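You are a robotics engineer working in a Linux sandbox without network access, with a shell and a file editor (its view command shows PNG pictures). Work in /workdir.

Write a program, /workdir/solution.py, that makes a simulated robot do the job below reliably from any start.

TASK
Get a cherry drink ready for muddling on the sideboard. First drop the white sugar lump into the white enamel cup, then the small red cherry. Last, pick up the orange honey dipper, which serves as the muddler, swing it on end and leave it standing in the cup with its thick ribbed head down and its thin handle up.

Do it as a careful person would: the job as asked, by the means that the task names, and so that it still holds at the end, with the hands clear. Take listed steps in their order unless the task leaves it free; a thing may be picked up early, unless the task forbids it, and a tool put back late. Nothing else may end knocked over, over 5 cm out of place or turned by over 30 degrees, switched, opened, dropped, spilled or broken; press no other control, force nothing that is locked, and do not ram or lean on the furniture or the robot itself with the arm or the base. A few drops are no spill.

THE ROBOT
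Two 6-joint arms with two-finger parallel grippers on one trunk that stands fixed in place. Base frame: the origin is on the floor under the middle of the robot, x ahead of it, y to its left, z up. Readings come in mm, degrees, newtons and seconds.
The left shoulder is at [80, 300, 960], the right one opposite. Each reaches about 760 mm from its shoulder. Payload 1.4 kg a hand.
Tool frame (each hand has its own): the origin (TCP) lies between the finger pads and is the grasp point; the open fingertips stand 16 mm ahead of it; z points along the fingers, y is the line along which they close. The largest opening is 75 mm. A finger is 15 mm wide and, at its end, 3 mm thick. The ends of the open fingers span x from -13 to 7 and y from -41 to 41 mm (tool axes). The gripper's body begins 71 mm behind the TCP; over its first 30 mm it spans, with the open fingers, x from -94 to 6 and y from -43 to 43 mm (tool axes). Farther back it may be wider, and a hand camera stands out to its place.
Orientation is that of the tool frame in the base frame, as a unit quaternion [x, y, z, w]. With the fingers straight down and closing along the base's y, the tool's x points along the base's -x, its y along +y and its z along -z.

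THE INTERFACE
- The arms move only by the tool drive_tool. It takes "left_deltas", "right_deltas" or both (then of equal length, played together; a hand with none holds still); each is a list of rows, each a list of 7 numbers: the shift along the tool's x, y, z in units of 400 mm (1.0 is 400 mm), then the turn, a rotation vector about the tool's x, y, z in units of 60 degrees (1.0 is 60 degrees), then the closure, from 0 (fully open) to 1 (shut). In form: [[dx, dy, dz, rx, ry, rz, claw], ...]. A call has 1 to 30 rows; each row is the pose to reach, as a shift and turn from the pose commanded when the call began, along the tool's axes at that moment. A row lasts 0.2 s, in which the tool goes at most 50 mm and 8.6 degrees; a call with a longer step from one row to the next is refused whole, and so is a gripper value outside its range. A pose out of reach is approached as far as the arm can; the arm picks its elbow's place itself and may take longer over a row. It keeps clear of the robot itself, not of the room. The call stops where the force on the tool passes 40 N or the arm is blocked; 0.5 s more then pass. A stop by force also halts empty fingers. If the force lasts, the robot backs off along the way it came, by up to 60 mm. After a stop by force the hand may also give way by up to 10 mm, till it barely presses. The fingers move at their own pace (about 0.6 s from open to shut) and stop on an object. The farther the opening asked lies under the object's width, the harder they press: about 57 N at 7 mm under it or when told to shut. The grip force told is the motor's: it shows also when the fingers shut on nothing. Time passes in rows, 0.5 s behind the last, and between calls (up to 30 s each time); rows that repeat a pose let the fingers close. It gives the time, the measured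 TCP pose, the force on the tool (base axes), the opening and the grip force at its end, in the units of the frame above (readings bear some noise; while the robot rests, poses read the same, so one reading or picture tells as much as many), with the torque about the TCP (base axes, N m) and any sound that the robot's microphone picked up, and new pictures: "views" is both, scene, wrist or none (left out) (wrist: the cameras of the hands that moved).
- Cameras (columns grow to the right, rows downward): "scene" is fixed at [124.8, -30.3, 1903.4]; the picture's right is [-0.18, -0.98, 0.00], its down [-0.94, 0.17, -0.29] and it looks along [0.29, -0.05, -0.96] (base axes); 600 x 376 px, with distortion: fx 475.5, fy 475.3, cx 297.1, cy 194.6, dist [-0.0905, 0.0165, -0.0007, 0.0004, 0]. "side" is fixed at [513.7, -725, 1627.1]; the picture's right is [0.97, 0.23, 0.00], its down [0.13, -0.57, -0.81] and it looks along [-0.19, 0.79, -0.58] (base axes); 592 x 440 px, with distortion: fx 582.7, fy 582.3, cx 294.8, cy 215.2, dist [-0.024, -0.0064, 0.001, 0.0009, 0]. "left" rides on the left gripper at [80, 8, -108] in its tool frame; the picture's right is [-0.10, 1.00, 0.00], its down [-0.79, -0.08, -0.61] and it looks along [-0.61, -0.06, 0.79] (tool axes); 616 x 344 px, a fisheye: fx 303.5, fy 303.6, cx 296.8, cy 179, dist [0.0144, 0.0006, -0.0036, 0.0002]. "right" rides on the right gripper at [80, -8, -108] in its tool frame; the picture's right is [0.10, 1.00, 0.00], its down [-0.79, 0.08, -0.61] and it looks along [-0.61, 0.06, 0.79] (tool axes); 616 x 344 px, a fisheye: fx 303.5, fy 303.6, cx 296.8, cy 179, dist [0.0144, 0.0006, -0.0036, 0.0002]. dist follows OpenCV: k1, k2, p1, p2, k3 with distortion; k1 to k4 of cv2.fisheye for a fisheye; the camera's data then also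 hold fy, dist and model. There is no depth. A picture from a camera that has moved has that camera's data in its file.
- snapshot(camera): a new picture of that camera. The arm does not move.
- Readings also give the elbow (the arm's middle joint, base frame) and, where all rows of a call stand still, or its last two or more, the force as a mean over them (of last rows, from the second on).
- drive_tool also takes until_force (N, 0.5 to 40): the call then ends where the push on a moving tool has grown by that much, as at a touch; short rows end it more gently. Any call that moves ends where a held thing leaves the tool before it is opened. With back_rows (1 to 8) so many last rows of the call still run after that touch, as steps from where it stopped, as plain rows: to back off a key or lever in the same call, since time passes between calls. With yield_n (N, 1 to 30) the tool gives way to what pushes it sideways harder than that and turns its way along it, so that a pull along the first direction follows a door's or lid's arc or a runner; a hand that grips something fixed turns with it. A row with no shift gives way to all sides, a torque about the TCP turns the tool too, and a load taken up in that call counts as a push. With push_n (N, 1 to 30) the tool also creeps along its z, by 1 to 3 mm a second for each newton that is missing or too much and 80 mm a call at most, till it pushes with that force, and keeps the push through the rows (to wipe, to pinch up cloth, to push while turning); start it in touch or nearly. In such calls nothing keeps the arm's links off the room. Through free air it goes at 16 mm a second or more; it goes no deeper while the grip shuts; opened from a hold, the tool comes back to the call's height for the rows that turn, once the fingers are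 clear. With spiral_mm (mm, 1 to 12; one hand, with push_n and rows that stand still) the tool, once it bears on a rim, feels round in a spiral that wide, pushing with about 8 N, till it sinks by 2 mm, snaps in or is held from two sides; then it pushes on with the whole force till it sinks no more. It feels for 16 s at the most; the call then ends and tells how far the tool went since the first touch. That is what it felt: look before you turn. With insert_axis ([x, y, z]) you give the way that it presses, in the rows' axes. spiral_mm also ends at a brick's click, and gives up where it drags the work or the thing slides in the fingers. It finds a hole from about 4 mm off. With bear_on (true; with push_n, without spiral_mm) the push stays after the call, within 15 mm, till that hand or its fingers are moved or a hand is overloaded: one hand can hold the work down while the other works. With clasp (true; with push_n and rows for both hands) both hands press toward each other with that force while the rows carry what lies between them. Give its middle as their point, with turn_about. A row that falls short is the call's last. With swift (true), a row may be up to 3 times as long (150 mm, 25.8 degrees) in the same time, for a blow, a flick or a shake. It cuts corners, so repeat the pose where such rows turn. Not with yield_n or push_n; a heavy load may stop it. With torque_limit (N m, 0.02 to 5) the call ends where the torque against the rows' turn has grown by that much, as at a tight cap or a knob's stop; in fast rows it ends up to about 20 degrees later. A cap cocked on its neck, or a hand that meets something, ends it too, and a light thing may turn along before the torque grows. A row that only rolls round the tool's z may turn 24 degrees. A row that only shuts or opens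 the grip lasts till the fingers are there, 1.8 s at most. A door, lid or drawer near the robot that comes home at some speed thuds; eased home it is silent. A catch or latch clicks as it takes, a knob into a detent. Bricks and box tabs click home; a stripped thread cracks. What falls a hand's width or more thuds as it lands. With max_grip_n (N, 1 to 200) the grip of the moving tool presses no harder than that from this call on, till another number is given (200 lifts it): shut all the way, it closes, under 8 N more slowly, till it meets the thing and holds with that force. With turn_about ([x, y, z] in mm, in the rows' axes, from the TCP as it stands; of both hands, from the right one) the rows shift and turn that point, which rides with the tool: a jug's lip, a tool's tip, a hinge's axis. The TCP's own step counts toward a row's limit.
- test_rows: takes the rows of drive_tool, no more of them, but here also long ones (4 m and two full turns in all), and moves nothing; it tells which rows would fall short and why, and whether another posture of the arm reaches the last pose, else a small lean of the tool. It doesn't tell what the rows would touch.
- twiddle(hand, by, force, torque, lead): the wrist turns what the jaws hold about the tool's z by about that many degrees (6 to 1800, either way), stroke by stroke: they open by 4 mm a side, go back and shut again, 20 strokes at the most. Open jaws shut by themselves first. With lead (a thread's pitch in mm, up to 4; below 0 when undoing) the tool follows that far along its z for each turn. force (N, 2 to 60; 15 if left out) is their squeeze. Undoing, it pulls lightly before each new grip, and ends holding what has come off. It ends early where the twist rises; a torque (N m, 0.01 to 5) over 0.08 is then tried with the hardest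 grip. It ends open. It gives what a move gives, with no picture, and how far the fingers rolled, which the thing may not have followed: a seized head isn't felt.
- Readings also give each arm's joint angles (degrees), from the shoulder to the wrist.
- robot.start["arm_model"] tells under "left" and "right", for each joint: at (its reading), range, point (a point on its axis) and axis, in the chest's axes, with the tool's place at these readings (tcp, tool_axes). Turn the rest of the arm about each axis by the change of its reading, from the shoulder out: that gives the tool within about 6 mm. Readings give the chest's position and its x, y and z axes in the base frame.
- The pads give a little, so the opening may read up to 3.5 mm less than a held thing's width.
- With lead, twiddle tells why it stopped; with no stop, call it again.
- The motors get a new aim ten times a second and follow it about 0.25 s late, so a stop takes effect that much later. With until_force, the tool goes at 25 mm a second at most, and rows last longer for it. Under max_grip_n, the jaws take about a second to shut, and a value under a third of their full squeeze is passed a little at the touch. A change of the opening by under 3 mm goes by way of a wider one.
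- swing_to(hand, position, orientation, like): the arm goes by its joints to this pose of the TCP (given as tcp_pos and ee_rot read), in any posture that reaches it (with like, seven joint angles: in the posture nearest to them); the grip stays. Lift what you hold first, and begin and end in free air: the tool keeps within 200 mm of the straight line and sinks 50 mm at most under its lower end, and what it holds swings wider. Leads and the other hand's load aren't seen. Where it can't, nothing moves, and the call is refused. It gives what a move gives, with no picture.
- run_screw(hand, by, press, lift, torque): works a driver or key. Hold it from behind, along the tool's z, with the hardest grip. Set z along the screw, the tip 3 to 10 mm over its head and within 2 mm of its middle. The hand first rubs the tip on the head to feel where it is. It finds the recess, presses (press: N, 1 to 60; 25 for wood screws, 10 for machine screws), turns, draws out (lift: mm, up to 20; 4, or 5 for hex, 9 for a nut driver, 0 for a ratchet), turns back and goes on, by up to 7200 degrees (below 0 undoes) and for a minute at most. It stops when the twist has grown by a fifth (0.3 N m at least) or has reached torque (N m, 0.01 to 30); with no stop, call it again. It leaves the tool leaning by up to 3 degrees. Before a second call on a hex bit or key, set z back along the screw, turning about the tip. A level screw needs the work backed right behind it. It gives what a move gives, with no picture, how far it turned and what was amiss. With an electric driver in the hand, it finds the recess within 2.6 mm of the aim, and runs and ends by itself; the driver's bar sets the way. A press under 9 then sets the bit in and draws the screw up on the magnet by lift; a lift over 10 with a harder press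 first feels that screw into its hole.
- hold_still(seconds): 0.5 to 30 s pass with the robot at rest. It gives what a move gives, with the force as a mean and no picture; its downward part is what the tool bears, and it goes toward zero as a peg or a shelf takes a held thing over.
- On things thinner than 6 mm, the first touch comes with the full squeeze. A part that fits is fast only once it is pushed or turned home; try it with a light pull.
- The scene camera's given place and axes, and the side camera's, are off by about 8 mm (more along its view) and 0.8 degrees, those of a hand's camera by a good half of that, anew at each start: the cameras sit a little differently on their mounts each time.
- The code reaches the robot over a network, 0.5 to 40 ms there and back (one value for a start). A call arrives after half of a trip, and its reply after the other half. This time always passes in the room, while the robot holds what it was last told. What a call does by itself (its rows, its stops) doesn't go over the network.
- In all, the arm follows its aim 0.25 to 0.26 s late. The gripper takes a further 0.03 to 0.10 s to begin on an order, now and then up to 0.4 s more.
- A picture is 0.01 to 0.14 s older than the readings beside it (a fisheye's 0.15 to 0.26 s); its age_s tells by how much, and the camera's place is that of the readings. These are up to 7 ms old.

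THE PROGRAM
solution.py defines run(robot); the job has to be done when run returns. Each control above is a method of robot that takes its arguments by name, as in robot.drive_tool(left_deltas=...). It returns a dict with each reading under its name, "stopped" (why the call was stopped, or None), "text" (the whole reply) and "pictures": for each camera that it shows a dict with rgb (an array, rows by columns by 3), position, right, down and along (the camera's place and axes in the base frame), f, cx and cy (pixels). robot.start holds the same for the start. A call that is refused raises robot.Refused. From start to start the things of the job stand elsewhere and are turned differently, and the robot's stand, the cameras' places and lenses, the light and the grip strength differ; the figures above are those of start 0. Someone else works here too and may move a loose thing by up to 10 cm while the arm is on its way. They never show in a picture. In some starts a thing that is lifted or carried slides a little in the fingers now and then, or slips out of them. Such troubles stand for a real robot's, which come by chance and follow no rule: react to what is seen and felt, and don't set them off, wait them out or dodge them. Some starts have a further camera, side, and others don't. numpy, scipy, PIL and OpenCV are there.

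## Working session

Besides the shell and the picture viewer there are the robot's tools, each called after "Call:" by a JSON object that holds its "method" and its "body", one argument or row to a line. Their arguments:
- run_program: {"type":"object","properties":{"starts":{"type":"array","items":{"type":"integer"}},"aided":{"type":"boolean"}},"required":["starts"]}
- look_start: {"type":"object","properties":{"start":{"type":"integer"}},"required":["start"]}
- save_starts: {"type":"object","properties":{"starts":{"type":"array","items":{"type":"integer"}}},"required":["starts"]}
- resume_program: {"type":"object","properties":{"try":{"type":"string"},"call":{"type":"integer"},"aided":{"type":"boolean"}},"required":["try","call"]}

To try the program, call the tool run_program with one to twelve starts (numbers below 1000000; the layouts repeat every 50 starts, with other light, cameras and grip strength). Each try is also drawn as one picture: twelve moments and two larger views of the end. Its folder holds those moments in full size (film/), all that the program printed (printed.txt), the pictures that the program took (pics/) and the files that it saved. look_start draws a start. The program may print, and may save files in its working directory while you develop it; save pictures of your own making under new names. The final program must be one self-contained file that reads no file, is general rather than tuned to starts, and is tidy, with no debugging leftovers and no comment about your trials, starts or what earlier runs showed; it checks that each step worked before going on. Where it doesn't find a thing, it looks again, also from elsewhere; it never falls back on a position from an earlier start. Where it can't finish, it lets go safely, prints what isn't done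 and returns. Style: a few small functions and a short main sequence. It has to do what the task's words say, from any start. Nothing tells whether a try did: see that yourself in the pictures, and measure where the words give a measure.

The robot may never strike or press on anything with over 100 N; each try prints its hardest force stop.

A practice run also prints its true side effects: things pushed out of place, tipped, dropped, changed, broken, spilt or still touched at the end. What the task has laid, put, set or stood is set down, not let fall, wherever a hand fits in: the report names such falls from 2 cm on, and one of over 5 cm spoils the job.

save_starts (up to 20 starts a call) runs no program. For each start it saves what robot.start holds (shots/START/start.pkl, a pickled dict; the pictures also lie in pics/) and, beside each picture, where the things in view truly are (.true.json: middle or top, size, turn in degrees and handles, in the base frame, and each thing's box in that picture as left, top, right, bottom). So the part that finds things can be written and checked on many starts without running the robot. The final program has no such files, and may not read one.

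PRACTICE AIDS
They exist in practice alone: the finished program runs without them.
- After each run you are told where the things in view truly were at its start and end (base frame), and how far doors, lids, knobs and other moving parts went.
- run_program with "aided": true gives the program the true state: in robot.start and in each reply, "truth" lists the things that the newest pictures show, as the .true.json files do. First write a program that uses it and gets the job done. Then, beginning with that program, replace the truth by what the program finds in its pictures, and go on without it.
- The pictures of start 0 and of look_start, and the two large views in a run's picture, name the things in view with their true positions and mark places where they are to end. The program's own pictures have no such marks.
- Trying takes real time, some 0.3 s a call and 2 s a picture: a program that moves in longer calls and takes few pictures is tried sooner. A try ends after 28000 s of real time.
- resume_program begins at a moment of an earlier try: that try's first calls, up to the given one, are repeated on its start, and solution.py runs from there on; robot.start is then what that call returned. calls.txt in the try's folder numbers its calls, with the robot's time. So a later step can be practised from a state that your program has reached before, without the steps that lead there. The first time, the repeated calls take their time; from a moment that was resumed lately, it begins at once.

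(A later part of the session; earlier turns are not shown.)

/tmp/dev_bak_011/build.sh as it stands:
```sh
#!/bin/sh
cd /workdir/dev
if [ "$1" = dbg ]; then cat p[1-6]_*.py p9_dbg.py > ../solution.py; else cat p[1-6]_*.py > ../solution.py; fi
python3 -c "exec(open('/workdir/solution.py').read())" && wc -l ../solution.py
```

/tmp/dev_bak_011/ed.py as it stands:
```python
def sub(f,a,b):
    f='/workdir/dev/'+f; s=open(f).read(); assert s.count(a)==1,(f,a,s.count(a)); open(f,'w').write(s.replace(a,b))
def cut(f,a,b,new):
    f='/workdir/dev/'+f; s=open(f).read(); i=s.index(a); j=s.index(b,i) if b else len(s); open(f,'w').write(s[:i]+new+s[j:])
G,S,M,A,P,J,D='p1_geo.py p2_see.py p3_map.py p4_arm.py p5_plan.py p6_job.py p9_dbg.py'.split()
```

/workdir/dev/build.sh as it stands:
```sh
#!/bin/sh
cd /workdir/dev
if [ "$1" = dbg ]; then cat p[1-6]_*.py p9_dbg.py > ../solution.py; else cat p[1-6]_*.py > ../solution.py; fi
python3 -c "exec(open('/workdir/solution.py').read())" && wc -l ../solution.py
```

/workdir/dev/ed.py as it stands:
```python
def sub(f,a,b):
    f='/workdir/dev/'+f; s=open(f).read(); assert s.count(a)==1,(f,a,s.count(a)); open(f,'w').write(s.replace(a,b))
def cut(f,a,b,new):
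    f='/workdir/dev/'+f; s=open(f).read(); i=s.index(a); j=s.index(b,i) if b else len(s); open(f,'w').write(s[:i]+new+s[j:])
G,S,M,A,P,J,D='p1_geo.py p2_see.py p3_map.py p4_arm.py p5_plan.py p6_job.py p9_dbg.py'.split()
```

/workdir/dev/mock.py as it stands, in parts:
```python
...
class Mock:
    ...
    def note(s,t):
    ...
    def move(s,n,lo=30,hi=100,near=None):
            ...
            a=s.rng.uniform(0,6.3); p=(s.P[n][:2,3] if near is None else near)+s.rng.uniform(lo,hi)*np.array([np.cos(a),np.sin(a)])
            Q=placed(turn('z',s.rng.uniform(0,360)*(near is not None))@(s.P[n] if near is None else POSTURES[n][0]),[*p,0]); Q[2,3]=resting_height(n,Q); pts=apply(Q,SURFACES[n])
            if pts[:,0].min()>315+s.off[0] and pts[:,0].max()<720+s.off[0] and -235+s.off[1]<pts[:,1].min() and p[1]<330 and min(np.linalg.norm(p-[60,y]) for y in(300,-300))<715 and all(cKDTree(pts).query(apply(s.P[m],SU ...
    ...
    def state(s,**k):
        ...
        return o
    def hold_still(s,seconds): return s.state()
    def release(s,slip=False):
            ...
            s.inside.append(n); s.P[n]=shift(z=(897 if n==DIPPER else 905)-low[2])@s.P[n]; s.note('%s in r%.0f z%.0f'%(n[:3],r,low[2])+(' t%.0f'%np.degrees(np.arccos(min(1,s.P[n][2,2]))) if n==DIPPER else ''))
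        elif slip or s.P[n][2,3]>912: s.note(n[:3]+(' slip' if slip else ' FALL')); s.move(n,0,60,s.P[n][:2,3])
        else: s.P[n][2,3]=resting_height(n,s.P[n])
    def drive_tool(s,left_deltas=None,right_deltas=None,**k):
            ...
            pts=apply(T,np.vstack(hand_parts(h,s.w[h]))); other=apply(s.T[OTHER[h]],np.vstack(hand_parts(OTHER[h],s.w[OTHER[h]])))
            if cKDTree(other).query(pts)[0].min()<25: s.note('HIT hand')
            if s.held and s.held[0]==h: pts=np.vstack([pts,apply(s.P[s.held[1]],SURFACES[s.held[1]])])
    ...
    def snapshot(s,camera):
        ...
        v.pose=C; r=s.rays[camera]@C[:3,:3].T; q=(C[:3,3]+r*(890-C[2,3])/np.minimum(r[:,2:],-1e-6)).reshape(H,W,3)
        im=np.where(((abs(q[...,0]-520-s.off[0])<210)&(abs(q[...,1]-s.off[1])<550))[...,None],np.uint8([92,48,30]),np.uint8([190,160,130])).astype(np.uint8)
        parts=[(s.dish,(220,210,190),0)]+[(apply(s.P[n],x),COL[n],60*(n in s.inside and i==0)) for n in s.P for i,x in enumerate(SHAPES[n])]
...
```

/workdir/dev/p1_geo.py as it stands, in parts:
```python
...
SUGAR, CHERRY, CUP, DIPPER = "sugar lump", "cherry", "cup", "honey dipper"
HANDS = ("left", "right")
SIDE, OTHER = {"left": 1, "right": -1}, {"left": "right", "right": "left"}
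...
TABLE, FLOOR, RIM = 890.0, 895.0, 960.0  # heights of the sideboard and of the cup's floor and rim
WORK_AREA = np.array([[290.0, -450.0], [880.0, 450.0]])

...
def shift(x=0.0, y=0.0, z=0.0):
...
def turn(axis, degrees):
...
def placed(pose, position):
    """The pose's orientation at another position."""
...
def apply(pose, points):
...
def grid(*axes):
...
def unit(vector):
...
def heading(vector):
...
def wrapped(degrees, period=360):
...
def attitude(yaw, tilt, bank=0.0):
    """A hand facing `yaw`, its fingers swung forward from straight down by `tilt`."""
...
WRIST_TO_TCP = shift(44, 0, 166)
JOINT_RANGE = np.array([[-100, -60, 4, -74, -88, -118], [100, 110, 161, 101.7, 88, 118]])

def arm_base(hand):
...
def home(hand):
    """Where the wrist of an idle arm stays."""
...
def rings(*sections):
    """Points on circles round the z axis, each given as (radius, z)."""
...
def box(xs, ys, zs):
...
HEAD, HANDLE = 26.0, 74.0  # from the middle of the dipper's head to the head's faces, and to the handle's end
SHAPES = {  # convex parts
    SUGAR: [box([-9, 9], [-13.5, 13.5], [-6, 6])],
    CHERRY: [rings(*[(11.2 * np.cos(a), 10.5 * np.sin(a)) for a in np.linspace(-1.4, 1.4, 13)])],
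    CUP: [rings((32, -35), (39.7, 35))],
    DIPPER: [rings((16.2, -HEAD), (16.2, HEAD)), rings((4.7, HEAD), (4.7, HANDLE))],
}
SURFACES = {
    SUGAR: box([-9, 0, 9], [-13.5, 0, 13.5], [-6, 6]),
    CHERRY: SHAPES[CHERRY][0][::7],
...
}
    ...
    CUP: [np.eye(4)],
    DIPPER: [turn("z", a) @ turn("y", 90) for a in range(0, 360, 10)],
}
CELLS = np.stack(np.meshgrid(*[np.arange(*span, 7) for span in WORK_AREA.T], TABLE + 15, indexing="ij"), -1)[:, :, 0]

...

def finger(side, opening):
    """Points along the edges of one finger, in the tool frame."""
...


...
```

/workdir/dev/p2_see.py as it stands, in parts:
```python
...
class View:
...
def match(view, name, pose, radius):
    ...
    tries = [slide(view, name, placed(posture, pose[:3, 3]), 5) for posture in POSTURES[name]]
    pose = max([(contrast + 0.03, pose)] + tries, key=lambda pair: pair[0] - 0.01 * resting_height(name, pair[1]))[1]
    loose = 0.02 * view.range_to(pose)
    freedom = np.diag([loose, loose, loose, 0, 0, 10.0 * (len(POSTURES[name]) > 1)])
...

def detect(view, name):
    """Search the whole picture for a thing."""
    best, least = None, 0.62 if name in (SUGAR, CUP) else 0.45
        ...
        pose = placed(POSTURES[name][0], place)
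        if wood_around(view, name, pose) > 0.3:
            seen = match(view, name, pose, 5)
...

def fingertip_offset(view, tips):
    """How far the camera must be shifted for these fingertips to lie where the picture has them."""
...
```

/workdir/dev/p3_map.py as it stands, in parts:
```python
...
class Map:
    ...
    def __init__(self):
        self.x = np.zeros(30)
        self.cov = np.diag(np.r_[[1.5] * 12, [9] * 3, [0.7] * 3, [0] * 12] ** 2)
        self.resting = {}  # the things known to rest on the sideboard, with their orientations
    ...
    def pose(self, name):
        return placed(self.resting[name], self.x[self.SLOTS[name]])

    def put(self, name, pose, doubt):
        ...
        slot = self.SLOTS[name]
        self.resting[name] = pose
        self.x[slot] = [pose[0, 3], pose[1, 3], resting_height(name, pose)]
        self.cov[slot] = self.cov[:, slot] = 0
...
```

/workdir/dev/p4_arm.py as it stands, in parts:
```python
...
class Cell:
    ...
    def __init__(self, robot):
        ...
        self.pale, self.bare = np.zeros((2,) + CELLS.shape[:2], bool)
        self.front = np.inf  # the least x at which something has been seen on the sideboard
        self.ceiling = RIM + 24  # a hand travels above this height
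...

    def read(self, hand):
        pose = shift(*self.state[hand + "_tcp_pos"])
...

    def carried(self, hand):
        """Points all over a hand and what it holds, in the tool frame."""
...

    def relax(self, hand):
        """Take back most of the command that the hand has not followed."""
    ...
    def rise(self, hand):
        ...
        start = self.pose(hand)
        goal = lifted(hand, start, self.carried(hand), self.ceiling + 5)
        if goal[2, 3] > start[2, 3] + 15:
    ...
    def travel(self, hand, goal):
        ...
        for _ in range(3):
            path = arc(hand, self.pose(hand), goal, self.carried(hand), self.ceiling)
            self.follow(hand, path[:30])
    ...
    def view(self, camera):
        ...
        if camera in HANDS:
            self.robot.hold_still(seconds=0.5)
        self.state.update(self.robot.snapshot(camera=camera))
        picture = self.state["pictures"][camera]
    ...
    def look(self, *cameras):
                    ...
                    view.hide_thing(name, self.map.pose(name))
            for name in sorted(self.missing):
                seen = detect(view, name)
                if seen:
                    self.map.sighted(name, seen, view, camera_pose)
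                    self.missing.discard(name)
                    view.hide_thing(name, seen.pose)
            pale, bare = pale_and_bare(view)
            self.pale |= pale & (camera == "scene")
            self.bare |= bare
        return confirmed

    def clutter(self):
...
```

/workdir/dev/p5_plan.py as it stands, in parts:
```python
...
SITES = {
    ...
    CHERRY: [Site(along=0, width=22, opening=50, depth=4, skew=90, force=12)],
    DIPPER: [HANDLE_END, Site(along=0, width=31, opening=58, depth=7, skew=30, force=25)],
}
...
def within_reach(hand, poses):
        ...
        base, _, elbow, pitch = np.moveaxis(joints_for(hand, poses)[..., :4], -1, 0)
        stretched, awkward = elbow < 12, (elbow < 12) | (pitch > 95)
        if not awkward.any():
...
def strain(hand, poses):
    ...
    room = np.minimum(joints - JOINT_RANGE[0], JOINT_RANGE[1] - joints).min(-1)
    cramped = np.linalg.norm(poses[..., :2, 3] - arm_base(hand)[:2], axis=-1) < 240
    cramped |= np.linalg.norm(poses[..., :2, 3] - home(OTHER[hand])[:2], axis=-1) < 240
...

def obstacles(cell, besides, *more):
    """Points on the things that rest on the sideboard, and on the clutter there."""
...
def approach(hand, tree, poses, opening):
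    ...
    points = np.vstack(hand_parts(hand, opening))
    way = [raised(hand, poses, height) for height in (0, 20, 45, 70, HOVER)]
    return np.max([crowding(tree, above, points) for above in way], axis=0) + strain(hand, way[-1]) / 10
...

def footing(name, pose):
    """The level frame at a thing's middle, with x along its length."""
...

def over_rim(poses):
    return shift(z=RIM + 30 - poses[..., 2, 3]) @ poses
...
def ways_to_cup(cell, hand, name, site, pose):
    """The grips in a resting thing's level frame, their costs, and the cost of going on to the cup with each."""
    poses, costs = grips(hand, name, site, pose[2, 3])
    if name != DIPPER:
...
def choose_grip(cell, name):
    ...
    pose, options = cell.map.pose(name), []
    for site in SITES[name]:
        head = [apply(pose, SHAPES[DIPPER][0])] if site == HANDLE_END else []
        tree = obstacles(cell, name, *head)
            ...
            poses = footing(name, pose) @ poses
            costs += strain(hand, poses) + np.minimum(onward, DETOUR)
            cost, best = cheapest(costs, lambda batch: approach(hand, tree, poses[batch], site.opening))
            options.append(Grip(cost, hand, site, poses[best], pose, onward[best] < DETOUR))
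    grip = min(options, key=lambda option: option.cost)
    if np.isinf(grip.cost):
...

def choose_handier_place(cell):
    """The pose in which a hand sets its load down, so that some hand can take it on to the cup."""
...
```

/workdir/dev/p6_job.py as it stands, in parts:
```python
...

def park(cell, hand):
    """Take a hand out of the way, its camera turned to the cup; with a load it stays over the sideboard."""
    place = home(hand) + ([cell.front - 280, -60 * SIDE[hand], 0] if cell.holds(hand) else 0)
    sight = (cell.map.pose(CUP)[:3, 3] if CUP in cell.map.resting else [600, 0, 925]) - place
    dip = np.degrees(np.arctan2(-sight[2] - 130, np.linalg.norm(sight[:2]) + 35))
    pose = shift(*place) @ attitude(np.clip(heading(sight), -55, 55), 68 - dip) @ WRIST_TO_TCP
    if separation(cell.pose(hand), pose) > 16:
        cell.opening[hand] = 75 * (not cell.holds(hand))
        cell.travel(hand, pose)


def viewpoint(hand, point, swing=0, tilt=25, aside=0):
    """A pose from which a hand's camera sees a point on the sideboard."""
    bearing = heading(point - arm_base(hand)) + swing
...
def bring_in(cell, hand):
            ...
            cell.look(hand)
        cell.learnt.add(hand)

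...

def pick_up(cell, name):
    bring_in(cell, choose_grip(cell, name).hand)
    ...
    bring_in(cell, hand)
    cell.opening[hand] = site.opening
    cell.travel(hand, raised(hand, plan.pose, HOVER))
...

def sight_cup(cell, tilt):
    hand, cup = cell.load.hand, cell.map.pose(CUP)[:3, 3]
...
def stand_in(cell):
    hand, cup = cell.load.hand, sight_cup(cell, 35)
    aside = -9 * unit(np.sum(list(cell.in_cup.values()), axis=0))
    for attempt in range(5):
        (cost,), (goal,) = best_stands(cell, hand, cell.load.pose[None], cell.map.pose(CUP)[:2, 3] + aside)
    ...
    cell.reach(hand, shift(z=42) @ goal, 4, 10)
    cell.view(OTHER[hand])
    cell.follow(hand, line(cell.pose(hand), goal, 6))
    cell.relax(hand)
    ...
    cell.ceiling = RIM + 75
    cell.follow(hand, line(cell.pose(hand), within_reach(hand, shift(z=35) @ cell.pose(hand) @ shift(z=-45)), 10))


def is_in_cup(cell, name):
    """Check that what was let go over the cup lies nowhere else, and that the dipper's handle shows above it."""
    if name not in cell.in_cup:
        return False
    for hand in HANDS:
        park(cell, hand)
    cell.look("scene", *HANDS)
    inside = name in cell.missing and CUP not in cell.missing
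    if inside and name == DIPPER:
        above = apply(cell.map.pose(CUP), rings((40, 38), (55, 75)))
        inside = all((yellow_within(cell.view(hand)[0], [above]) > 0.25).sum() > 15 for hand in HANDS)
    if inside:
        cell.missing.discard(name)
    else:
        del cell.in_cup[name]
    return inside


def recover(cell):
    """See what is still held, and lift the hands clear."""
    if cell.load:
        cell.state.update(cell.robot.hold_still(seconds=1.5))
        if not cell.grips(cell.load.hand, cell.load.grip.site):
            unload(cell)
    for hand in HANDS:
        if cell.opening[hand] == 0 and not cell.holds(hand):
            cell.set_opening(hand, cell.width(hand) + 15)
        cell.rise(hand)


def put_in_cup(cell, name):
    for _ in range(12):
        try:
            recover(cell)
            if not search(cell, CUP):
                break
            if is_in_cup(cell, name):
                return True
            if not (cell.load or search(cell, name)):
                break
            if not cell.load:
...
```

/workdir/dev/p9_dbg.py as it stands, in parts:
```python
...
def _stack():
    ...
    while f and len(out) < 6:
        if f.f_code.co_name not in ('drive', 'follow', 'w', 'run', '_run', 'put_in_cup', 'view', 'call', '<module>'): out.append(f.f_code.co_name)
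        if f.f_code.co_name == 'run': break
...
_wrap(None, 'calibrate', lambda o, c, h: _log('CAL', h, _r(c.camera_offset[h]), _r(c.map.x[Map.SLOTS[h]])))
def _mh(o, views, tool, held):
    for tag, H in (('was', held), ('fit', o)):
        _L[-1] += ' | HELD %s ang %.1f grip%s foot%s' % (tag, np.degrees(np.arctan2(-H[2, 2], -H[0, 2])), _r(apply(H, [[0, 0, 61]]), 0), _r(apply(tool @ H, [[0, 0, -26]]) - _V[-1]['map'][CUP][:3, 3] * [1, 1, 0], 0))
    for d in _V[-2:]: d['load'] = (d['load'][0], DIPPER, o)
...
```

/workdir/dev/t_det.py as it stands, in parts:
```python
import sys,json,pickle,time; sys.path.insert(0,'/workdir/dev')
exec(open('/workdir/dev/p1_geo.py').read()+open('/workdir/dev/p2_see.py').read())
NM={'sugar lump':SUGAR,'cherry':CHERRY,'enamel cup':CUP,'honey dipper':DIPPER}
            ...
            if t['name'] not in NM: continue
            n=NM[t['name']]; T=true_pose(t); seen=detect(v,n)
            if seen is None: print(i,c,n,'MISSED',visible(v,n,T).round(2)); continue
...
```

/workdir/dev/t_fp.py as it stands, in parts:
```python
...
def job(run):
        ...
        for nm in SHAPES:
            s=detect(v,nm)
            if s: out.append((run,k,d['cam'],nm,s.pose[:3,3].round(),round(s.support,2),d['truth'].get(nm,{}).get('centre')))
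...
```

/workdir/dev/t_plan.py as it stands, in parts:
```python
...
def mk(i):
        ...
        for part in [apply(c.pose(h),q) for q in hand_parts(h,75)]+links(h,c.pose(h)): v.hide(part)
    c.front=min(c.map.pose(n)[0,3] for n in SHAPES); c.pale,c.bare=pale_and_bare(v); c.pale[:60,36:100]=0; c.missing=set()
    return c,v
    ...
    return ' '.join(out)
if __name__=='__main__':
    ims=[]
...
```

```bash
cd /workdir && cat > /tmp/e.py <<'E'
import sys; sys.path.insert(0,'/workdir/dev')
from ed import *
# ---- geometry
sub(G,"WORK_AREA = np.array([[290.0, -450.0], [880.0, 450.0]])","DEPTH = 450.0  # of the sideboard, from its front edge to the wall\nWORK_AREA = np.array([[290.0, -450.0], [900.0, 450.0]])")
sub(G,"[[-100, -60, 4, -74, -88, -118]","[[-100, -60, 14, -74, -88, -118]")
sub(G,'''turn("y", 90) for a in range(0, 360, 10)],''','''turn("y", 90) for a in range(0, 360, 10)] + [np.eye(4)],''')
sub(G,'''def finger(side''','''def on_end(name, pose):
    return name == DIPPER and pose[2, 2] > 0.7


def finger(side''')
# ---- pictures
sub(S,'''    pose = max([(contrast + 0.03, pose)] + tries, key=lambda pair: pair[0] - 0.01 * resting_height(name, pair[1]))[1]
''','''    tries = [(gain - 0.01 * max(resting_height(name, other) - resting_height(name, pose), 0), other) for gain, other in tries]
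    pose = max([(contrast + 0.03, pose)] + tries, key=lambda pair: pair[0])[1]
''')
sub(S,'''def detect(view, name):
    """Search the whole picture for a thing."""''','''def detect(view, name, front):
    """Search all of the sideboard, from its front edge on, for a thing."""''')
sub(S,"        if wood_around(view, name, pose) > 0.3:","        if place[0] > front - 30 and wood_around(view, name, pose) > 0.3:")
sub(S,'''def fingertip_offset''','''def front_edge(view):
    """How far ahead the sideboard begins, told from where its dark top meets the pale wall."""
    xs = np.arange(680, 960, 4)
    uv = view.pixels(box(xs, range(-300, 301, 20), [TABLE])).reshape(len(xs), -1, 2)
    shade, shown = np.log(sample(view.rgb[..., 1], uv) + 4), view.shows(uv)
    return xs[2 + ((shade[4:] - shade[:-4]) * shown[4:] * shown[:-4]).mean(1).argmax()] - DEPTH


def cherry_side(view, cup):
    """The way from the cup's axis to the cherry in it. If it does not show, it lies behind the near wall."""
    spots = apply(cup, rings(*[(radius, -20) for radius in (5, 12, 19, 26)]))
    red = sample(view.likeness[CHERRY], view.pixels(spots)) > 0.6
    return unit(((spots[red].mean(0) if red.any() else view.pose[:3, 3]) - cup[:3, 3])[:2] + 1e-6)


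def fingertip_offset''')
# ---- map
sub(M,"        self.x = np.zeros(30)\n","        self.x = np.r_[np.zeros(18), [600, 0, 925] * 4]\n")
sub(M,"placed(self.resting[name], self.x","placed(self.resting.get(name, np.eye(4)), self.x")
sub(M,'''        self.resting[name] = pose
        self.x[slot] = [''','''        self.resting[name] = pose
        self.x[slot] = [''')
# ---- cell
cut(A,"        self.front = np.inf","    def read(",'''        self.front = WORK_AREA[0, 0]  # the sideboard's front edge
        self.views, self.tried = {}, []  # the latest picture of each camera, and the grips tried so far
        self.load, self.missing = None, set(SHAPES)
        self.in_cup = {}  # the things believed to be in the cup, and whether they were let go there on purpose
        self.cherry_side = np.zeros(2)

''')
sub(A,'''    def carried(self''','''    def ceiling(self):
        """The height above which a hand may travel."""
        standing = DIPPER in self.in_cup or DIPPER in self.map.resting and on_end(DIPPER, self.map.pose(DIPPER))
        return RIM + (75 if standing else 24)

    def forget(self, name):
        self.map.resting.pop(name, None)
        self.missing.add(name)

    def carried(self''')
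sub(A,"self.ceiling + 5)","self.ceiling() + 5)")
sub(A,"self.carried(hand), self.ceiling)","self.carried(hand), self.ceiling())")
sub(A,'''    def relax(self''','''    def lower(self, hand, goal):
        """Lower a load till it bears on something, and leave it there with hardly any push."""
        self.follow(hand, line(self.pose(hand), goal, 6))
        self.relax(hand)

    def relax(self''')
sub(A,'''            for name in sorted(self.missing):
                seen = detect(view, name)''','''            if DIPPER in self.in_cup:
                view.hide(apply(self.map.pose(CUP), ABOVE_CUP))
            for name in sorted(self.missing):
                seen = detect(view, name, self.front)''')
sub(A,'''            self.bare |= bare
''','''            self.bare |= bare
            self.views[camera] = view
''')
sub(A,"        self.state.update(self.robot.snapshot(camera=camera))",'        self.call("snapshot", camera=camera)')
sub(A,"            self.robot.hold_still(seconds=0.5)",'            self.call("hold_still", seconds=0.5)')
sub(A,'''            self.missing.discard(name)
            return self.map.sighted''','''            self.missing.discard(name)
            if name == CUP and not view.fisheye and visible(view, name, seen.pose) > 0.9:
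                self.cherry_side = cherry_side(view, seen.pose)
            return self.map.sighted''')
sub(G,"CELLS = np.stack","ABOVE_CUP = rings((45, 50), (55, 85))  # where the handle of the dipper shows, in the cup's frame\nCELLS = np.stack")
# ---- planning
sub(P,"stretched, awkward = elbow < 12, (elbow < 12) | (pitch > 95)","stretched, awkward = elbow < 22, (elbow < 22) | (pitch > 94)")
cut(P,"    cramped = np.linalg.norm","def obstacles",'''    wrists, idle = apply(poses, [[-44, 0, -166]])[..., 0, :2], home(OTHER[hand])[:2]
    cramped = np.linalg.norm(poses[..., :2, 3] - arm_base(hand)[:2], axis=-1) < 240
    cramped |= np.linalg.norm(poses[..., :2, 3] - idle, axis=-1) < 240
    cramped |= np.linalg.norm(wrists - idle * [1.3, 0.8], axis=-1) < 215
    return np.where((room > 6) & ~cramped, (np.maximum(26 - room, 0) / 16) ** 2, np.inf)


''')
cut(P,"def footing(","def over_rim",'''def length_axis(name, pose):
    return pose[:3, 2] if name == DIPPER else pose[:3, 1 if abs(pose[2, 1]) < 0.7 else 0]


def footing(name, pose):
    """The level frame at a thing's middle, with x along its length if it lies."""
    return shift(*pose[:3, 3]) @ turn("z", 0 if on_end(name, pose) else heading(length_axis(name, pose)))


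def grips(hand, name, site, pose):
    """Ways to grip a resting thing, in its level frame, and how awkward they are."""
    skews = np.arange(0, 360, 15)
    if on_end(name, pose):
        yaw, tilt, bank = grid(skews, np.arange(40, 93, 4), [0])
        poses, costs = shift(z=site.along), ((tilt - 75) / 45) ** 2
    else:
        banks = np.arange(-40, 41, 5) if name == DIPPER else np.arange(-16, 17, 8)
        yaw, tilt, bank = grid(skews[abs(wrapped(skews, 180)) <= site.skew], np.arange(-32, 57, 4), banks)
        poses, costs = shift(site.along), ((tilt - 15) / 45) ** 2 + (bank / (25 if name == DIPPER else 8)) ** 2
        costs += ((wrapped(yaw, 90) / 20) ** 2 + 0.3 * (abs(wrapped(yaw, 180)) > 45)) * (name != CHERRY)
    poses = poses @ attitude(yaw, tilt, bank) @ shift(*-PAD_TIP)
    points = np.vstack(hand_parts(hand, site.opening))
    spare = apply(poses, points)[..., 2] - 0.035 * np.linalg.norm(points - PAD_TIP, axis=1) + pose[2, 3] - TABLE - 1
    depth = np.minimum(spare.min(1) / np.maximum(-poses[:, 2, :3] @ PAD_AXIS, 0.01), 14)
    costs += (np.maximum(site.depth - depth, 0) / 3) ** 2
    fits = depth > site.depth - 5
    return (poses @ shift(*np.outer(PAD_AXIS, depth)))[fits], costs[fits]


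''')
sub(P,"grips(hand, name, site, pose[2, 3])","grips(hand, name, site, pose)")
sub(P,'''    for site in SITES[name]:
        head''','''    for site in SITES[name][:1 if on_end(name, pose) else None]:
        head''')
sub(P,'''            costs += strain(hand, poses) + np.minimum(onward, DETOUR)
''','''            costs += strain(hand, poses) + np.minimum(onward, DETOUR)
            for tried in cell.tried:
                costs += 3 * (tried.hand == hand) * (abs(poses - tried.pose) < [0.3, 0.3, 0.3, 15]).all((1, 2))
''')
cut(P,"def choose_handier_place","",'''def handy_places(cell, rest):
    """The cost and the hand's pose for setting the load down in this posture, so that a hand can take it on."""
    hand, name, held, grip = cell.load
    site, tree = SITES[name][0], obstacles(cell, name)
    x, y, yaw = grid(cell.front + np.arange(60, 211, 25), np.arange(-210, 211, 30), np.arange(0, 360, 15))
    places = shift(x, y, rest[2, 3]) @ turn("z", yaw)
    poses = places @ np.linalg.inv(footing(name, rest)) @ rest @ np.linalg.inv(held)
    onward, takers = 12 + x / 50, poses.copy()
    reachable = np.flatnonzero(np.isfinite(strain(hand, poses)))
    for taker in HANDS:
        takes, costs, to_cup = ways_to_cup(cell, taker, name, site, rest)
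        few = np.argsort(costs + to_cup)[:100]
        takes = places[reachable, None] @ takes[few]
        totals = (costs + to_cup)[few] + strain(taker, takes)
        better = totals.min(1) < onward[reachable]
        onward[reachable[better]], takers[reachable[better]] = totals.min(1)[better], takes[better, totals.argmin(1)[better]]

    def room(batch):
        roomy = crowding(tree, places[batch], SURFACES[CUP][::9] * [2, 1, 0] + [20, 0, 0])
        return roomy + approach(hand, tree, poses[batch], grip.site.opening) + approach(hand, tree, takers[batch], site.opening)

    cost, best = cheapest(onward + strain(hand, poses), room)
    return cost, poses[best]


def choose_handier_place(cell):
    """The hand's pose for setting its load down: as it lay or, where that is handier, on end."""
    _, name, _, grip = cell.load
    rests = [grip.thing] + [shift(z=TABLE + HEAD)] * (grip.site == HANDLE_END)
    cost, pose = min((handy_places(cell, rest) for rest in rests), key=lambda option: option[0])
    if np.isinf(cost):
        raise Setback(f"there is no place to set the {name} down")
    return pose
''')
# ---- job
cut(J,"def park(","def viewpoint",'''def park(cell, hand):
    """Take a hand out of the way, its camera turned to the cup; with a load it stays low over the sideboard."""
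    sight = cell.map.pose(CUP)[:3, 3] - home(hand)
    dip = np.degrees(np.arctan2(-sight[2] - 130, np.linalg.norm(sight[:2]) + 35))
    pose = shift(*home(hand)) @ attitude(np.clip(heading(sight), -55, 55), 68 - dip) @ WRIST_TO_TCP
    if cell.holds(hand):
        pose = viewpoint(hand, np.array([cell.front + 150, 220 * SIDE[hand], TABLE]), -25 * SIDE[hand])
    if separation(cell.pose(hand), pose) > 16:
        cell.opening[hand] = 75 * (not cell.holds(hand))
        cell.travel(hand, pose)


''')
cut(J,"        cell.learnt.add(hand)","def pick_up",'''        cell.front = min(front_edge(cell.views[hand]), *[cell.map.pose(name)[0, 3] - 15 for name in SHAPES])
        cell.learnt.add(hand)


def look_at(cell, hand, point):
    bring_in(cell, hand)
    cell.travel(hand, viewpoint(hand, point, tilt=10))
    return cell.look(hand)


def is_found(cell, name, confirmed):
    """Whether a thing has been found. What only one picture has shown is checked from close by."""
    place = cell.map.pose(name)[:3, 3]
    if name not in confirmed | cell.missing and name not in look_at(cell, HANDS[int(place[1] < 0)], place):
        cell.forget(name)
    return name not in cell.missing


def search(cell, name, everywhere=True):
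    """Make sure that a thing is on the map, looking for it from more and more places."""
    if name not in cell.missing:
        return True
    for hand in HANDS:
        park(cell, hand)
    if is_found(cell, name, cell.look("scene", *HANDS)):
        return True
    places = [(hand, x, y * SIDE[hand]) for hand in HANDS for x, y in ((130, 200), (330, 220), (330, 0), (130, 0))]
    return everywhere and any(is_found(cell, name, look_at(cell, hand, np.array([cell.front + x, y, TABLE])))
                              for hand, x, y in places)


def followed(cell, name, grip):
    """A grip, shifted along with the thing since it was planned."""
    pose = cell.map.pose(name)
    slip = (pose - grip.thing)[:3] @ [0, 0, grip.site.along, 1]
    if name in cell.missing or np.linalg.norm(slip) > 15 or abs(length_axis(name, pose) @ length_axis(name, grip.thing)) < 0.96:
        raise Setback(f"the {name} is not where it was")
    goal = shift(*slip) @ grip.pose
    if np.isinf(approach(grip.hand, obstacles(cell, name), goal, grip.site.opening)):
        raise Setback(f"the way to the {name} is no longer clear")
    return grip._replace(pose=goal, thing=pose)


''')
cut(J,"    cell.opening[hand] = site.opening","def sight_cup",'''    cell.tried.append(plan)
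    cell.opening[hand] = site.opening
    cell.travel(hand, raised(hand, plan.pose, HOVER))
    confirmed = cell.look("scene", hand)
    for height in (48, 20, 8):
        cell.reach(hand, raised(hand, followed(cell, name, plan).pose, height), 3 + height / 12)
        confirmed |= cell.look(hand)
        if name not in confirmed:
            cell.missing.add(name)
    grip = followed(cell, name, plan)
    cell.reach(hand, grip.pose, 2)
    cell.set_opening(hand, 0, max_grip_n=site.force)
    if not cell.grips(hand, site):
        raise Setback(f"the fingers missed the {name}")
    cell.load = Load(hand, name, np.linalg.inv(grip.pose) @ grip.thing, grip)
    del cell.map.resting[name]
    cell.in_cup.pop(name, None)
    cell.rise(hand)


def unload(cell, on_purpose):
    """Note that the load has left the fingers; near the cup, it may have gone in."""
    hand, name, held, _ = cell.load
    if np.linalg.norm((cell.pose(hand) @ held - cell.map.pose(CUP))[:2, 3]) < (30 if on_purpose else 120):
        cell.in_cup[name] = on_purpose
    cell.load = None
    cell.forget(name)


def let_go(cell, opening):
    hand = cell.load.hand
    unload(cell, True)
    cell.set_opening(hand, opening)


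def set_down(cell):
    """Put the load where it can be gripped better."""
    hand, name, held, grip = cell.load
    goal = choose_handier_place(cell)
    bring_in(cell, hand)
    cell.travel(hand, raised(hand, goal, HOVER))
    cell.look("scene", *HANDS)
    rest, goal = goal @ held, goal @ held @ np.linalg.inv(cell.load.pose)
    if np.isinf(approach(hand, obstacles(cell, name), goal, grip.site.opening)):
        raise Setback(f"the place for the {name} will not do after all")
    for height in (45, 22):
        cell.reach(hand, shift(z=height) @ goal, 6)
    cell.lower(hand, shift(z=-3) @ goal)
    let_go(cell, grip.site.opening)
    cell.map.put(name, rest, 10)
    cell.rise(hand)


''')
sub(J,'''    aside = -9 * unit(np.sum(list(cell.in_cup.values()), axis=0))
''','''    aside = -9 * cell.cherry_side
''')
cut(J,'''    cell.view(OTHER[hand])
    cell.follow''','''    cell.follow(hand, line(cell.pose(hand), within''','''    cell.lower(hand, goal)
    let_go(cell, 50)
''')
cut(J,"def is_in_cup","",'''def is_in_cup(cell, name):
    """Check that what went down at the cup lies nowhere else, and that the dipper's handle shows above it."""
    if name not in cell.in_cup or search(cell, name, everywhere=not cell.in_cup[name]):
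        return False
    if CUP in cell.missing:
        raise Setback("the cup is not where it was")
    if name == DIPPER:
        for hand in HANDS:
            park(cell, hand)
        above = [apply(cell.map.pose(CUP), ABOVE_CUP)]
        if any((yellow_within(cell.view(hand)[0], above) > 0.25).sum() < 12 for hand in HANDS):
            return False
    cell.missing.discard(name)
    return True


def recover(cell):
    """See what is still held, and lift the hands clear."""
    if cell.load:
        cell.call("hold_still", seconds=1.5)
        if not cell.grips(cell.load.hand, cell.load.grip.site):
            unload(cell, False)
    for hand in HANDS:
        if cell.opening[hand] == 0 and not cell.holds(hand):
            cell.set_opening(hand, cell.width(hand) + 15)
        cell.rise(hand)


def persist(step, cell, *arguments):
    """Repeat a step, each time from a safe state, until it tells whether it has succeeded."""
    for _ in range(14):
        try:
            recover(cell)
            outcome = step(cell, *arguments)
            if outcome is not None:
                return outcome
        except Setback as setback:
            print(f"Trying again: {setback}.")
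    return False


def get_ready(cell):
    for hand in HANDS:
        calibrate(cell, hand)
    return True


def put_in_cup(cell, name):
    """Take a thing one stage nearer to the cup. Gives True once it is in, False if it or the cup is lost."""
    if not search(cell, CUP):
        return False
    if is_in_cup(cell, name):
        return True
    if not cell.load:
        if not search(cell, name):
            return False
        pick_up(cell, name)
    if not cell.load.grip.direct:
        set_down(cell)
    elif name == DIPPER:
        stand_in(cell)
    else:
        drop_in(cell)
    return None


def stand_back(cell):
    """Set down whatever is still held, and take the hands away."""
    if cell.load:
        set_down(cell)
    for hand in HANDS:
        park(cell, hand)
    return True


def run(robot):
    cell = Cell(robot)
    persist(get_ready, cell)
    for name in (SUGAR, CHERRY, DIPPER):
        if not persist(put_in_cup, cell, name):
            print(f"Not done: the {name} is not in the cup.")
            break
    persist(stand_back, cell)
''')
sub(D,"'put_in_cup', 'view', 'call'","'put_in_cup', 'persist', '<genexpr>', 'view', 'call'")
sub(D,"_V[-1]['map'][CUP][:3, 3]","_V[-1]['map'].get(CUP, np.eye(4))[:3, 3]")
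sub(D,"def _mh(","_wrap(None, 'front_edge', lambda o, v: _log('FRONT', o))\n_wrap(None, 'cherry_side', lambda o, *a: _L.append(_L.pop() + ' side' + _r(o)))\ndef _mh(")
s=open('/workdir/dev/t_plan.py').read().replace("c.front=min(c.map.pose(n)[0,3] for n in SHAPES)","c.front=th['boiled potato dish']['centre'][0]-146"); open('/workdir/dev/t_plan.py','w').write(s)
for f in('t_det.py','t_fp.py'):
    s=open('/workdir/dev/'+f).read().replace("detect(v,n)","detect(v,n,290)").replace("detect(v,nm)","detect(v,nm,290)"); open('/workdir/dev/'+f,'w').write(s)
s=open('/workdir/dev/mock.py').read()
s=s.replace("    def hold_still(","    def swing_to(s,hand,position,orientation,like):\n        if np.linalg.norm(s.T[hand][:3,3]-position)>1: s.note('SYNC')\n        return s.state()\n    def hold_still(")
s=s.replace("[0].min()<25: s.note('HIT hand')","[0].min()<58: s.note('HIT hand')").replace("-520-s.off[0])<210","-525-s.off[0])<225")
s=s.replace("        else: s.P[n][2,3]=resting_height(n,s.P[n])","""        else:
            if n==DIPPER: s.note('set z%.0f t%.0f'%(s.P[n][2,3],np.degrees(np.arcsin(min(1,s.P[n][2,2]))))); s.P[n]=placed(np.eye(4) if s.P[n][2,2]>.7 else footing(n,s.P[n])@turn('y',90),s.P[n][:3,3])
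            s.P[n][2,3]=resting_height(n,s.P[n])""").replace("elif slip or s.P[n][2,3]>912:","elif slip or s.P[n][2,3]>resting_height(n,s.P[n])+12:")
s=s.replace("(s.P[n] if near is None else POSTURES[n][0])","(s.P[n] if near is None else POSTURES[n][-1 if 'up' in s.ev else 0])")
open('/workdir/dev/mock.py','w').write(s)
E
python3 /tmp/e.py; dev/build.sh dbg; python3 dev/t_plan.py | cut -c1-170
```

```text
1311 ../solution.py
0 0 631 l c1.6 t16 b0 e87 | l c1.6 t24 b0 e48 | l c5.3 t-28 b35 e109 | 1.4s
1 0 338 l c2.3 t52 b0 e109 | l c7.4 t52 b8 e26 | r*0 c8.8 t48 b-5 e42 ->(510,0) l c5.6 t-8 b-40 e90 | 1.9s
2 0 369 l c1.5 t16 b0 e91 | l c1.6 t24 b0 e67 | r c2.5 t48 b-10 e104 | 0.9s
3 0 320 l c1.5 t20 b0 e93 | l c1.5 t24 b0 e52 | r c0.9 t-12 b-15 e60 | 1.6s
4 0 0 l c1.7 t20 b0 e81 | l c1.7 t24 b0 e65 | r*0 c8.4 t44 b0 e38 ->(410,0) l c0.7 t-12 b-10 e65 | 2.1s
5 0 446 l c2.0 t20 b0 e64 | l c1.9 t20 b0 e73 | l*61 c8.1 t24 b0 e60 ->(460,0) l c0.0 t72 b0 e110 | 2.2s
6 0 76 r c2.3 t40 b0 e45 | l c2.6 t24 b0 e59 | r c0.7 t-16 b-5 e71 | 1.1s
7 0 450 l c2.0 t24 b0 e67 | l c1.8 t32 b0 e47 | l c1.2 t-16 b0 e53 | 1.6s
8 0 192 l c1.7 t20 b0 e95 | l c1.9 t32 b0 e42 | r*0 c8.1 t24 b0 e55 ->(359,-59) l c0.6 t-16 b-5 e65 | 2.6s
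9 0 448 l c2.4 t20 b0 e82 | r c2.1 t48 b0 e40 | FAIL no hand can get at the honey dipper | 1.4s
10 0 320 l c1.7 t20 b0 e91 | l c1.7 t20 b0 e62 | r*0 c8.2 t32 b-5 e45 ->(410,0) l c0.7 t-12 b-10 e65 | 2.4s
11 0 94 l c2.4 t52 b0 e87 | l c1.6 t20 b0 e76 | r c3.3 t40 b-15 e98 | 1.8s
12 0 440 l c2.0 t20 b0 e86 | l c2.6 t48 b0 e55 | r c4.9 t-24 b30 e127 | 1.3s
13 0 470 l c1.5 t24 b0 e59 | l c1.5 t16 b0 e96 | r c0.7 t-12 b0 e93 | 1.4s
14 0 400 l c2.0 t24 b0 e62 | l c2.3 t36 b0 e37 | r*61 c10.7 t4 b20 e22 ->(460,-90) r c0.7 t-16 b5 e62 | 4.0s
15 0 355 l c1.9 t32 b0 e86 | l c1.6 t28 b0 e68 | r*61 c8.8 t20 b-20 e36 ->(359,-180) r c0.6 t-16 b0 e90 | 2.5s
16 0 266 l c1.5 t20 b0 e74 | l c1.9 t40 b0 e58 | r*0 c11.2 t44 b-10 e39 ->(510,-210) r c2.4 t-8 b-30 e29 | 3.2s
17 0 339 l c2.1 t20 b0 e80 | l c2.1 t20 b0 e69 | r c0.7 t-16 b0 e101 | 0.9s
18 0 586 l c1.8 t20 b0 e55 | l c4.4 t44 b0 e39 | r*61 c12.1 t20 b-35 e30 ->(510,-30) l c1.5 t-8 b-20 e55 | 2.8s
19 0 402 l c3.2 t48 b0 e43 | l c2.2 t24 b0 e54 | r*61 c8.1 t24 b0 e62 ->(460,0) r c0.0 t72 b0 e106 | 1.9s
20 0 291 l c1.8 t36 b0 e40 | l c1.5 t24 b0 e65 | r*0 c8.1 t24 b0 e62 ->(459,-150) r c2.2 t-8 b10 e42 | 3.0s
21 0 359 l c2.2 t52 b0 e39 | l c1.7 t36 b0 e38 | r*0 c8.2 t16 b5 e66 ->(459,-150) r c2.2 t-8 b10 e42 | 2.9s
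22 0 275 l c1.5 t24 b0 e69 | l c1.8 t40 b0 e38 | r c1.8 t-8 b-30 e42 | 1.6s
23 0 510 l c1.5 t24 b0 e61 | l c1.6 t32 b0 e48 | r c0.7 t-12 b-5 e81 | 1.5s
24 0 213 l c1.9 t36 b0 e39 | l c1.7 t24 b0 e64 | r*0 c8.2 t36 b0 e46 ->(510,-30) l c0.8 t-16 b-10 e35 | 2.8s
25 0 417 l c1.6 t20 b0 e64 | l c2.8 t52 b0 e27 | r*61 c10.4 t32 b-25 e33 ->(460,-180) r c0.8 t-12 b-10 e67 | 2.8s
26 0 334 l c4.7 t52 b0 e39 | l c1.5 t20 b0 e68 | r c1.6 t-16 b-15 e28 | 1.4s
27 0 311 l c1.8 t24 b0 e51 | l c1.6 t16 b0 e92 | r*0 c8.2 t28 b5 e40 ->(410,0) l c0.7 t-12 b-10 e65 | 2.3s
28 0 261 l c1.8 t24 b0 e64 | l c1.5 t20 b0 e70 | r*0 c8.0 t20 b0 e81 ->(409,-180) r c0.6 t-16 b-5 e98 | 1.9s
29 0 455 l c1.9 t20 b0 e69 | l c2.3 t36 b0 e57 | r c1.8 t-8 b25 e31 | 0.9s
30 0 298 l c2.1 t24 b0 e58 | l c2.4 t44 b0 e45 | r c3.1 t-8 b5 e100 | 0.9s
31 0 338 l c1.5 t20 b0 e91 | l c1.8 t32 b0 e89 | l c2.0 t52 b5 e38 | 1.4s
32 0 227 l c3.1 t48 b0 e40 | l c2.5 t36 b0 e43 | r*0 c8.0 t24 b0 e58 ->(459,0) l c0.8 t-12 b-15 e54 | 1.7s
33 0 40 l c2.1 t24 b0 e74 | l c2.2 t32 b0 e42 | r*61 c8.1 t28 b0 e48 ->(460,0) r c0.0 t72 b0 e97 | 1.9s
34 0 378 l c2.4 t32 b0 e45 | l c2.3 t44 b0 e45 | r*0 c8.0 t20 b0 e90 ->(410,-180) r c0.6 t-16 b-5 e98 | 2.0s
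35 0 254 l c1.8 t20 b0 e68 | l c1.6 t28 b0 e44 | r c2.3 t-8 b-30 e30 | 1.5s
36 0 90 r c2.5 t40 b0 e34 | r c6.0 t52 b-8 e22 | r*0 c8.3 t36 b-5 e46 ->(435,-30) r c1.3 t-8 b20 e42 | 2.5s
37 0 236 l c1.9 t32 b0 e45 | l c2.1 t40 b0 e45 | r*61 c8.1 t24 b0 e69 ->(435,-180) r c0.0 t72 b0 e131 | 2.4s
38 0 438 l c1.8 t20 b0 e62 | l c1.6 t32 b0 e49 | r c4.7 t36 b-10 e78 | 1.4s
39 0 318 l c1.9 t20 b0 e63 | l c1.8 t24 b0 e50 | r c1.1 t-16 b5 e30 | 1.3s
```

```bash
cd /workdir && python3 - <<'E'
import sys,json; sys.path.insert(0,'/workdir/dev')
import numpy as np
for i in range(40):
    th={t['name']:t for k in('scene','side') for t in json.load(open(f'shots/{i}/pics/000_{k}.true.json'))['things']}
    c=np.array(th['enamel cup']['centre'][:2]); d=th['honey dipper']; p=np.array(d['centre'][:2]); a=np.radians(d['yaw']); u=np.array([np.cos(a),np.sin(a)])
    gap=min(np.linalg.norm(p+t*u-c)-(16 if t<2 else 5) for t in range(-50,51,2))-38
    r=lambda n:min(np.linalg.norm(np.array(th[n]['centre'][:2])-[60,y]) for y in(300,-300))
    g=lambda n:np.linalg.norm(np.array(th[n]['centre'][:2])-c)-50
    if gap<45 or max(r('cherry'),r('sugar lump'),r('honey dipper'))>640 or min(g('cherry'),g('sugar lump'))<45: print(i,'cup',c,'dip',p,d['yaw'],'gap %.0f'%gap,'r',[round(r(n)) for n in('sugar lump','cherry','enamel cup','honey dipper')],'gaps',round(g('sugar lump')),round(g('cherry')))
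E
```

```text
1 cup [586. 120.] dip [ 706. -173.] 8.0 gap 254 r [403, 660, 556, 658] gaps 168 69
4 cup [591.  80.] dip [643. -32.] 8.0 gap 64 r [390, 475, 575, 642] gaps 140 139
7 cup [589.  78.] dip [508.  90.] 92.0 gap 27 r [468, 555, 574, 495] gaps 125 114
9 cup [ 581. -116.] dip [719. -88.] -25.0 gap 51 r [394, 556, 553, 692] gaps 325 152
11 cup [518. -45.] dip [ 538. -197.] -140.0 gap 79 r [544, 424, 524, 489] gaps 37 169
15 cup [527.  46.] dip [ 589. -110.] 98.0 gap 77 r [440, 469, 532, 562] gaps 43 42
16 cup [454. -18.] dip [ 663. -151.] 82.0 gap 189 r [427, 541, 485, 621] gaps 120 43
18 cup [617. 145.] dip [ 674. -127.] 94.0 gap 185 r [459, 610, 578, 638] gaps 113 40
21 cup [464. -36.] dip [ 491. -249.] -72.0 gap 112 r [640, 590, 483, 434] gaps 122 269
25 cup [547.  51.] dip [ 647. -154.] 77.0 gap 149 r [459, 663, 547, 605] gaps 156 88
26 cup [484.  72.] dip [ 649. -197.] 126.0 gap 223 r [663, 448, 481, 598] gaps 171 112
33 cup [629. -38.] dip [ 608. -151.] -154.0 gap 40 r [427, 565, 626, 568] gaps 196 234
37 cup [567. -33.] dip [ 511. -149.] -124.0 gap 26 r [561, 598, 573, 476] gaps 50 200
```

```bash
cd /workdir && cat > /tmp/e.py <<'E'
import sys; sys.path.insert(0,'/workdir/dev')
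from ed import *
sub(P,"    return np.where((room > 6) & ~cramped, (np.maximum(26 - room, 0) / 16) ** 2, np.inf)","    return np.where((room > 0) & ~cramped, (np.maximum(26 - room, 0) / 16) ** 2 + np.maximum(7 - room, 0), np.inf)")
sub(P,"way = [raised(hand, poses, height) for height in (0, 20, 45, 70, HOVER)]","way = [poses] + [raised(hand, poses, height) for height in (20, 45, 70, HOVER)]")
sub(P,"    DIPPER: [HANDLE_END, Site(along=0, width=31, opening=58, depth=7, skew=30, force=25)],","    DIPPER: [HANDLE_END] + [Site(along, width=31, opening=58, depth=7, skew=30, force=25) for along in (0, -18)],")
sub(P,"costs += strain(hand, poses) + np.minimum(onward, DETOUR)","costs += strain(hand, poses) + np.minimum(onward, DETOUR) + (site.along < 0)")
E
python3 /tmp/e.py; dev/build.sh dbg; cat > dev/t_plan2.py <<'E'
import sys; sys.path.insert(0,'/workdir/dev')
from t_plan import *
from multiprocessing import Pool
def job(a):
    i,seed=a; c,v=mk(i); rng=np.random.default_rng(seed*100+i); n=[SUGAR,CHERRY,DIPPER,CUP][seed%4]
    for _ in range(300*(seed>=0)):
        a=rng.uniform(0,6.3); Q=shift(*rng.uniform(40,100)*np.array([np.cos(a),np.sin(a)]))@c.map.pose(n); pts=apply(Q,SURFACES[n])
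        r=min(np.linalg.norm(Q[:2,3]-[60,y]) for y in(300,-300))
        if pts[:,0].min()>c.front+15 and pts[:,0].max()<c.front+440 and r<(670 if n in(SUGAR,CHERRY) else 700) and obstacles(c,n).query(pts)[0].min()>20 and Q[1,3]<330: c.map.put(n,Q,1); break
    s='%s %s r%d'%(n[:3],c.map.pose(n)[:2,3].round(),min(np.linalg.norm(c.map.pose(n)[:2,3]-[60,y]) for y in(300,-300)))
    return i,seed,s,sim(c)
if __name__=='__main__':
    R=Pool(2).map(job,[(i,s) for s in map(int,sys.argv[1:]) for i in range(40)])
    import re
    for r in R:
        if 'FAIL' in r[3] or max(map(float,re.findall(r' c([0-9.]+)',r[3])))>13: print(*r)
    print(len(R),sum('FAIL' in r[3] for r in R))
E
time python3 dev/t_plan2.py -1 0 1 2 3 6 7 | cut -c1-190
```

```text
1311 ../solution.pymultiprocessing.pool.RemoteTraceback: 
"""
Traceback (most recent call last):
  File "/workdir/dev/t_plan2.py", line 5, in job
    i,seed=a; c,v=mk(i); rng=np.random.default_rng(seed*100+i); n=[SUGAR,CHERRY,DIPPER,CUP][seed%4]
                             ~~~~~~~~~~~~~~~~~~~~~^^^^^^^^^^^^
  File "numpy/random/_generator.pyx", line 5082, in numpy.random._generator.default_rng
  File "numpy/random/_pcg64.pyx", line 123, in numpy.random._pcg64.PCG64.__init__
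  File "numpy/random/bit_generator.pyx", line 535, in numpy.random.bit_generator.BitGenerator.__init__
  File "numpy/random/bit_generator.pyx", line 315, in numpy.random.bit_generator.SeedSequence.__init__
  File "numpy/random/bit_generator.pyx", line 389, in numpy.random.bit_generator.SeedSequence.get_assembled_entropy
  File "numpy/random/bit_generator.pyx", line 140, in numpy.random.bit_generator._coerce_to_uint32_array
  File "numpy/random/bit_generator.pyx", line 70, in numpy.random.bit_generator._int_to_uint32_array
ValueError: expected non-negative integer
"""

The above exception was the direct cause of the following exception:

Traceback (most recent call last):
  File "/workdir/dev/t_plan2.py", line 13, in <module>
    R=Pool(2).map(job,[(i,s) for s in map(int,sys.argv[1:]) for i in range(40)])
ValueError: expected non-negative integer

real	4m25.541s
user	7m46.850s
sys	0m28.388s
```

```bash
cd /workdir && sed -i 's/default_rng(seed\*100+i)/default_rng(abs(seed)*100+i)/' dev/t_plan2.py && export OMP_NUM_THREADS=1 OPENBLAS_NUM_THREADS=1 && time python3 dev/t_plan2.py -1 0 1 2 3 6 7 | cut -c1-190
```

```text
9 -1 cup [ 581. -116.] r552 l c2.4 t20 b0 e82 | r c2.1 t48 b0 e40 | FAIL no hand can get at the honey dipper |
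9 0 sug [489. 194.] r441 l c2.2 t16 b0 e60 | r c2.1 t48 b0 e40 | FAIL no hand can get at the honey dipper |
9 1 che [486.  61.] r488 l c2.4 t20 b0 e82 | r c1.7 t32 b0 e46 | FAIL no hand can get at the honey dipper |
16 2 hon [ 734. -214.] r679 l c1.5 t20 b0 e74 | l c1.9 t40 b0 e58 | FAIL no hand can get at the honey dipper |
9 3 cup [585. -73.] r572 l c2.3 t20 b0 e82 | l c2.1 t32 b0 e47 | FAIL no hand can get at the honey dipper |
9 6 hon [ 684. -125.] r648 l c2.4 t20 b0 e82 | r c2.1 t48 b0 e40 | r*0 c18.1 t44 b15 e28 ->(460,-90) r c0.7 t-16 b5 e62 |
280 5
real	6m7.432s
user	10m40.343s
sys	0m38.898s
```

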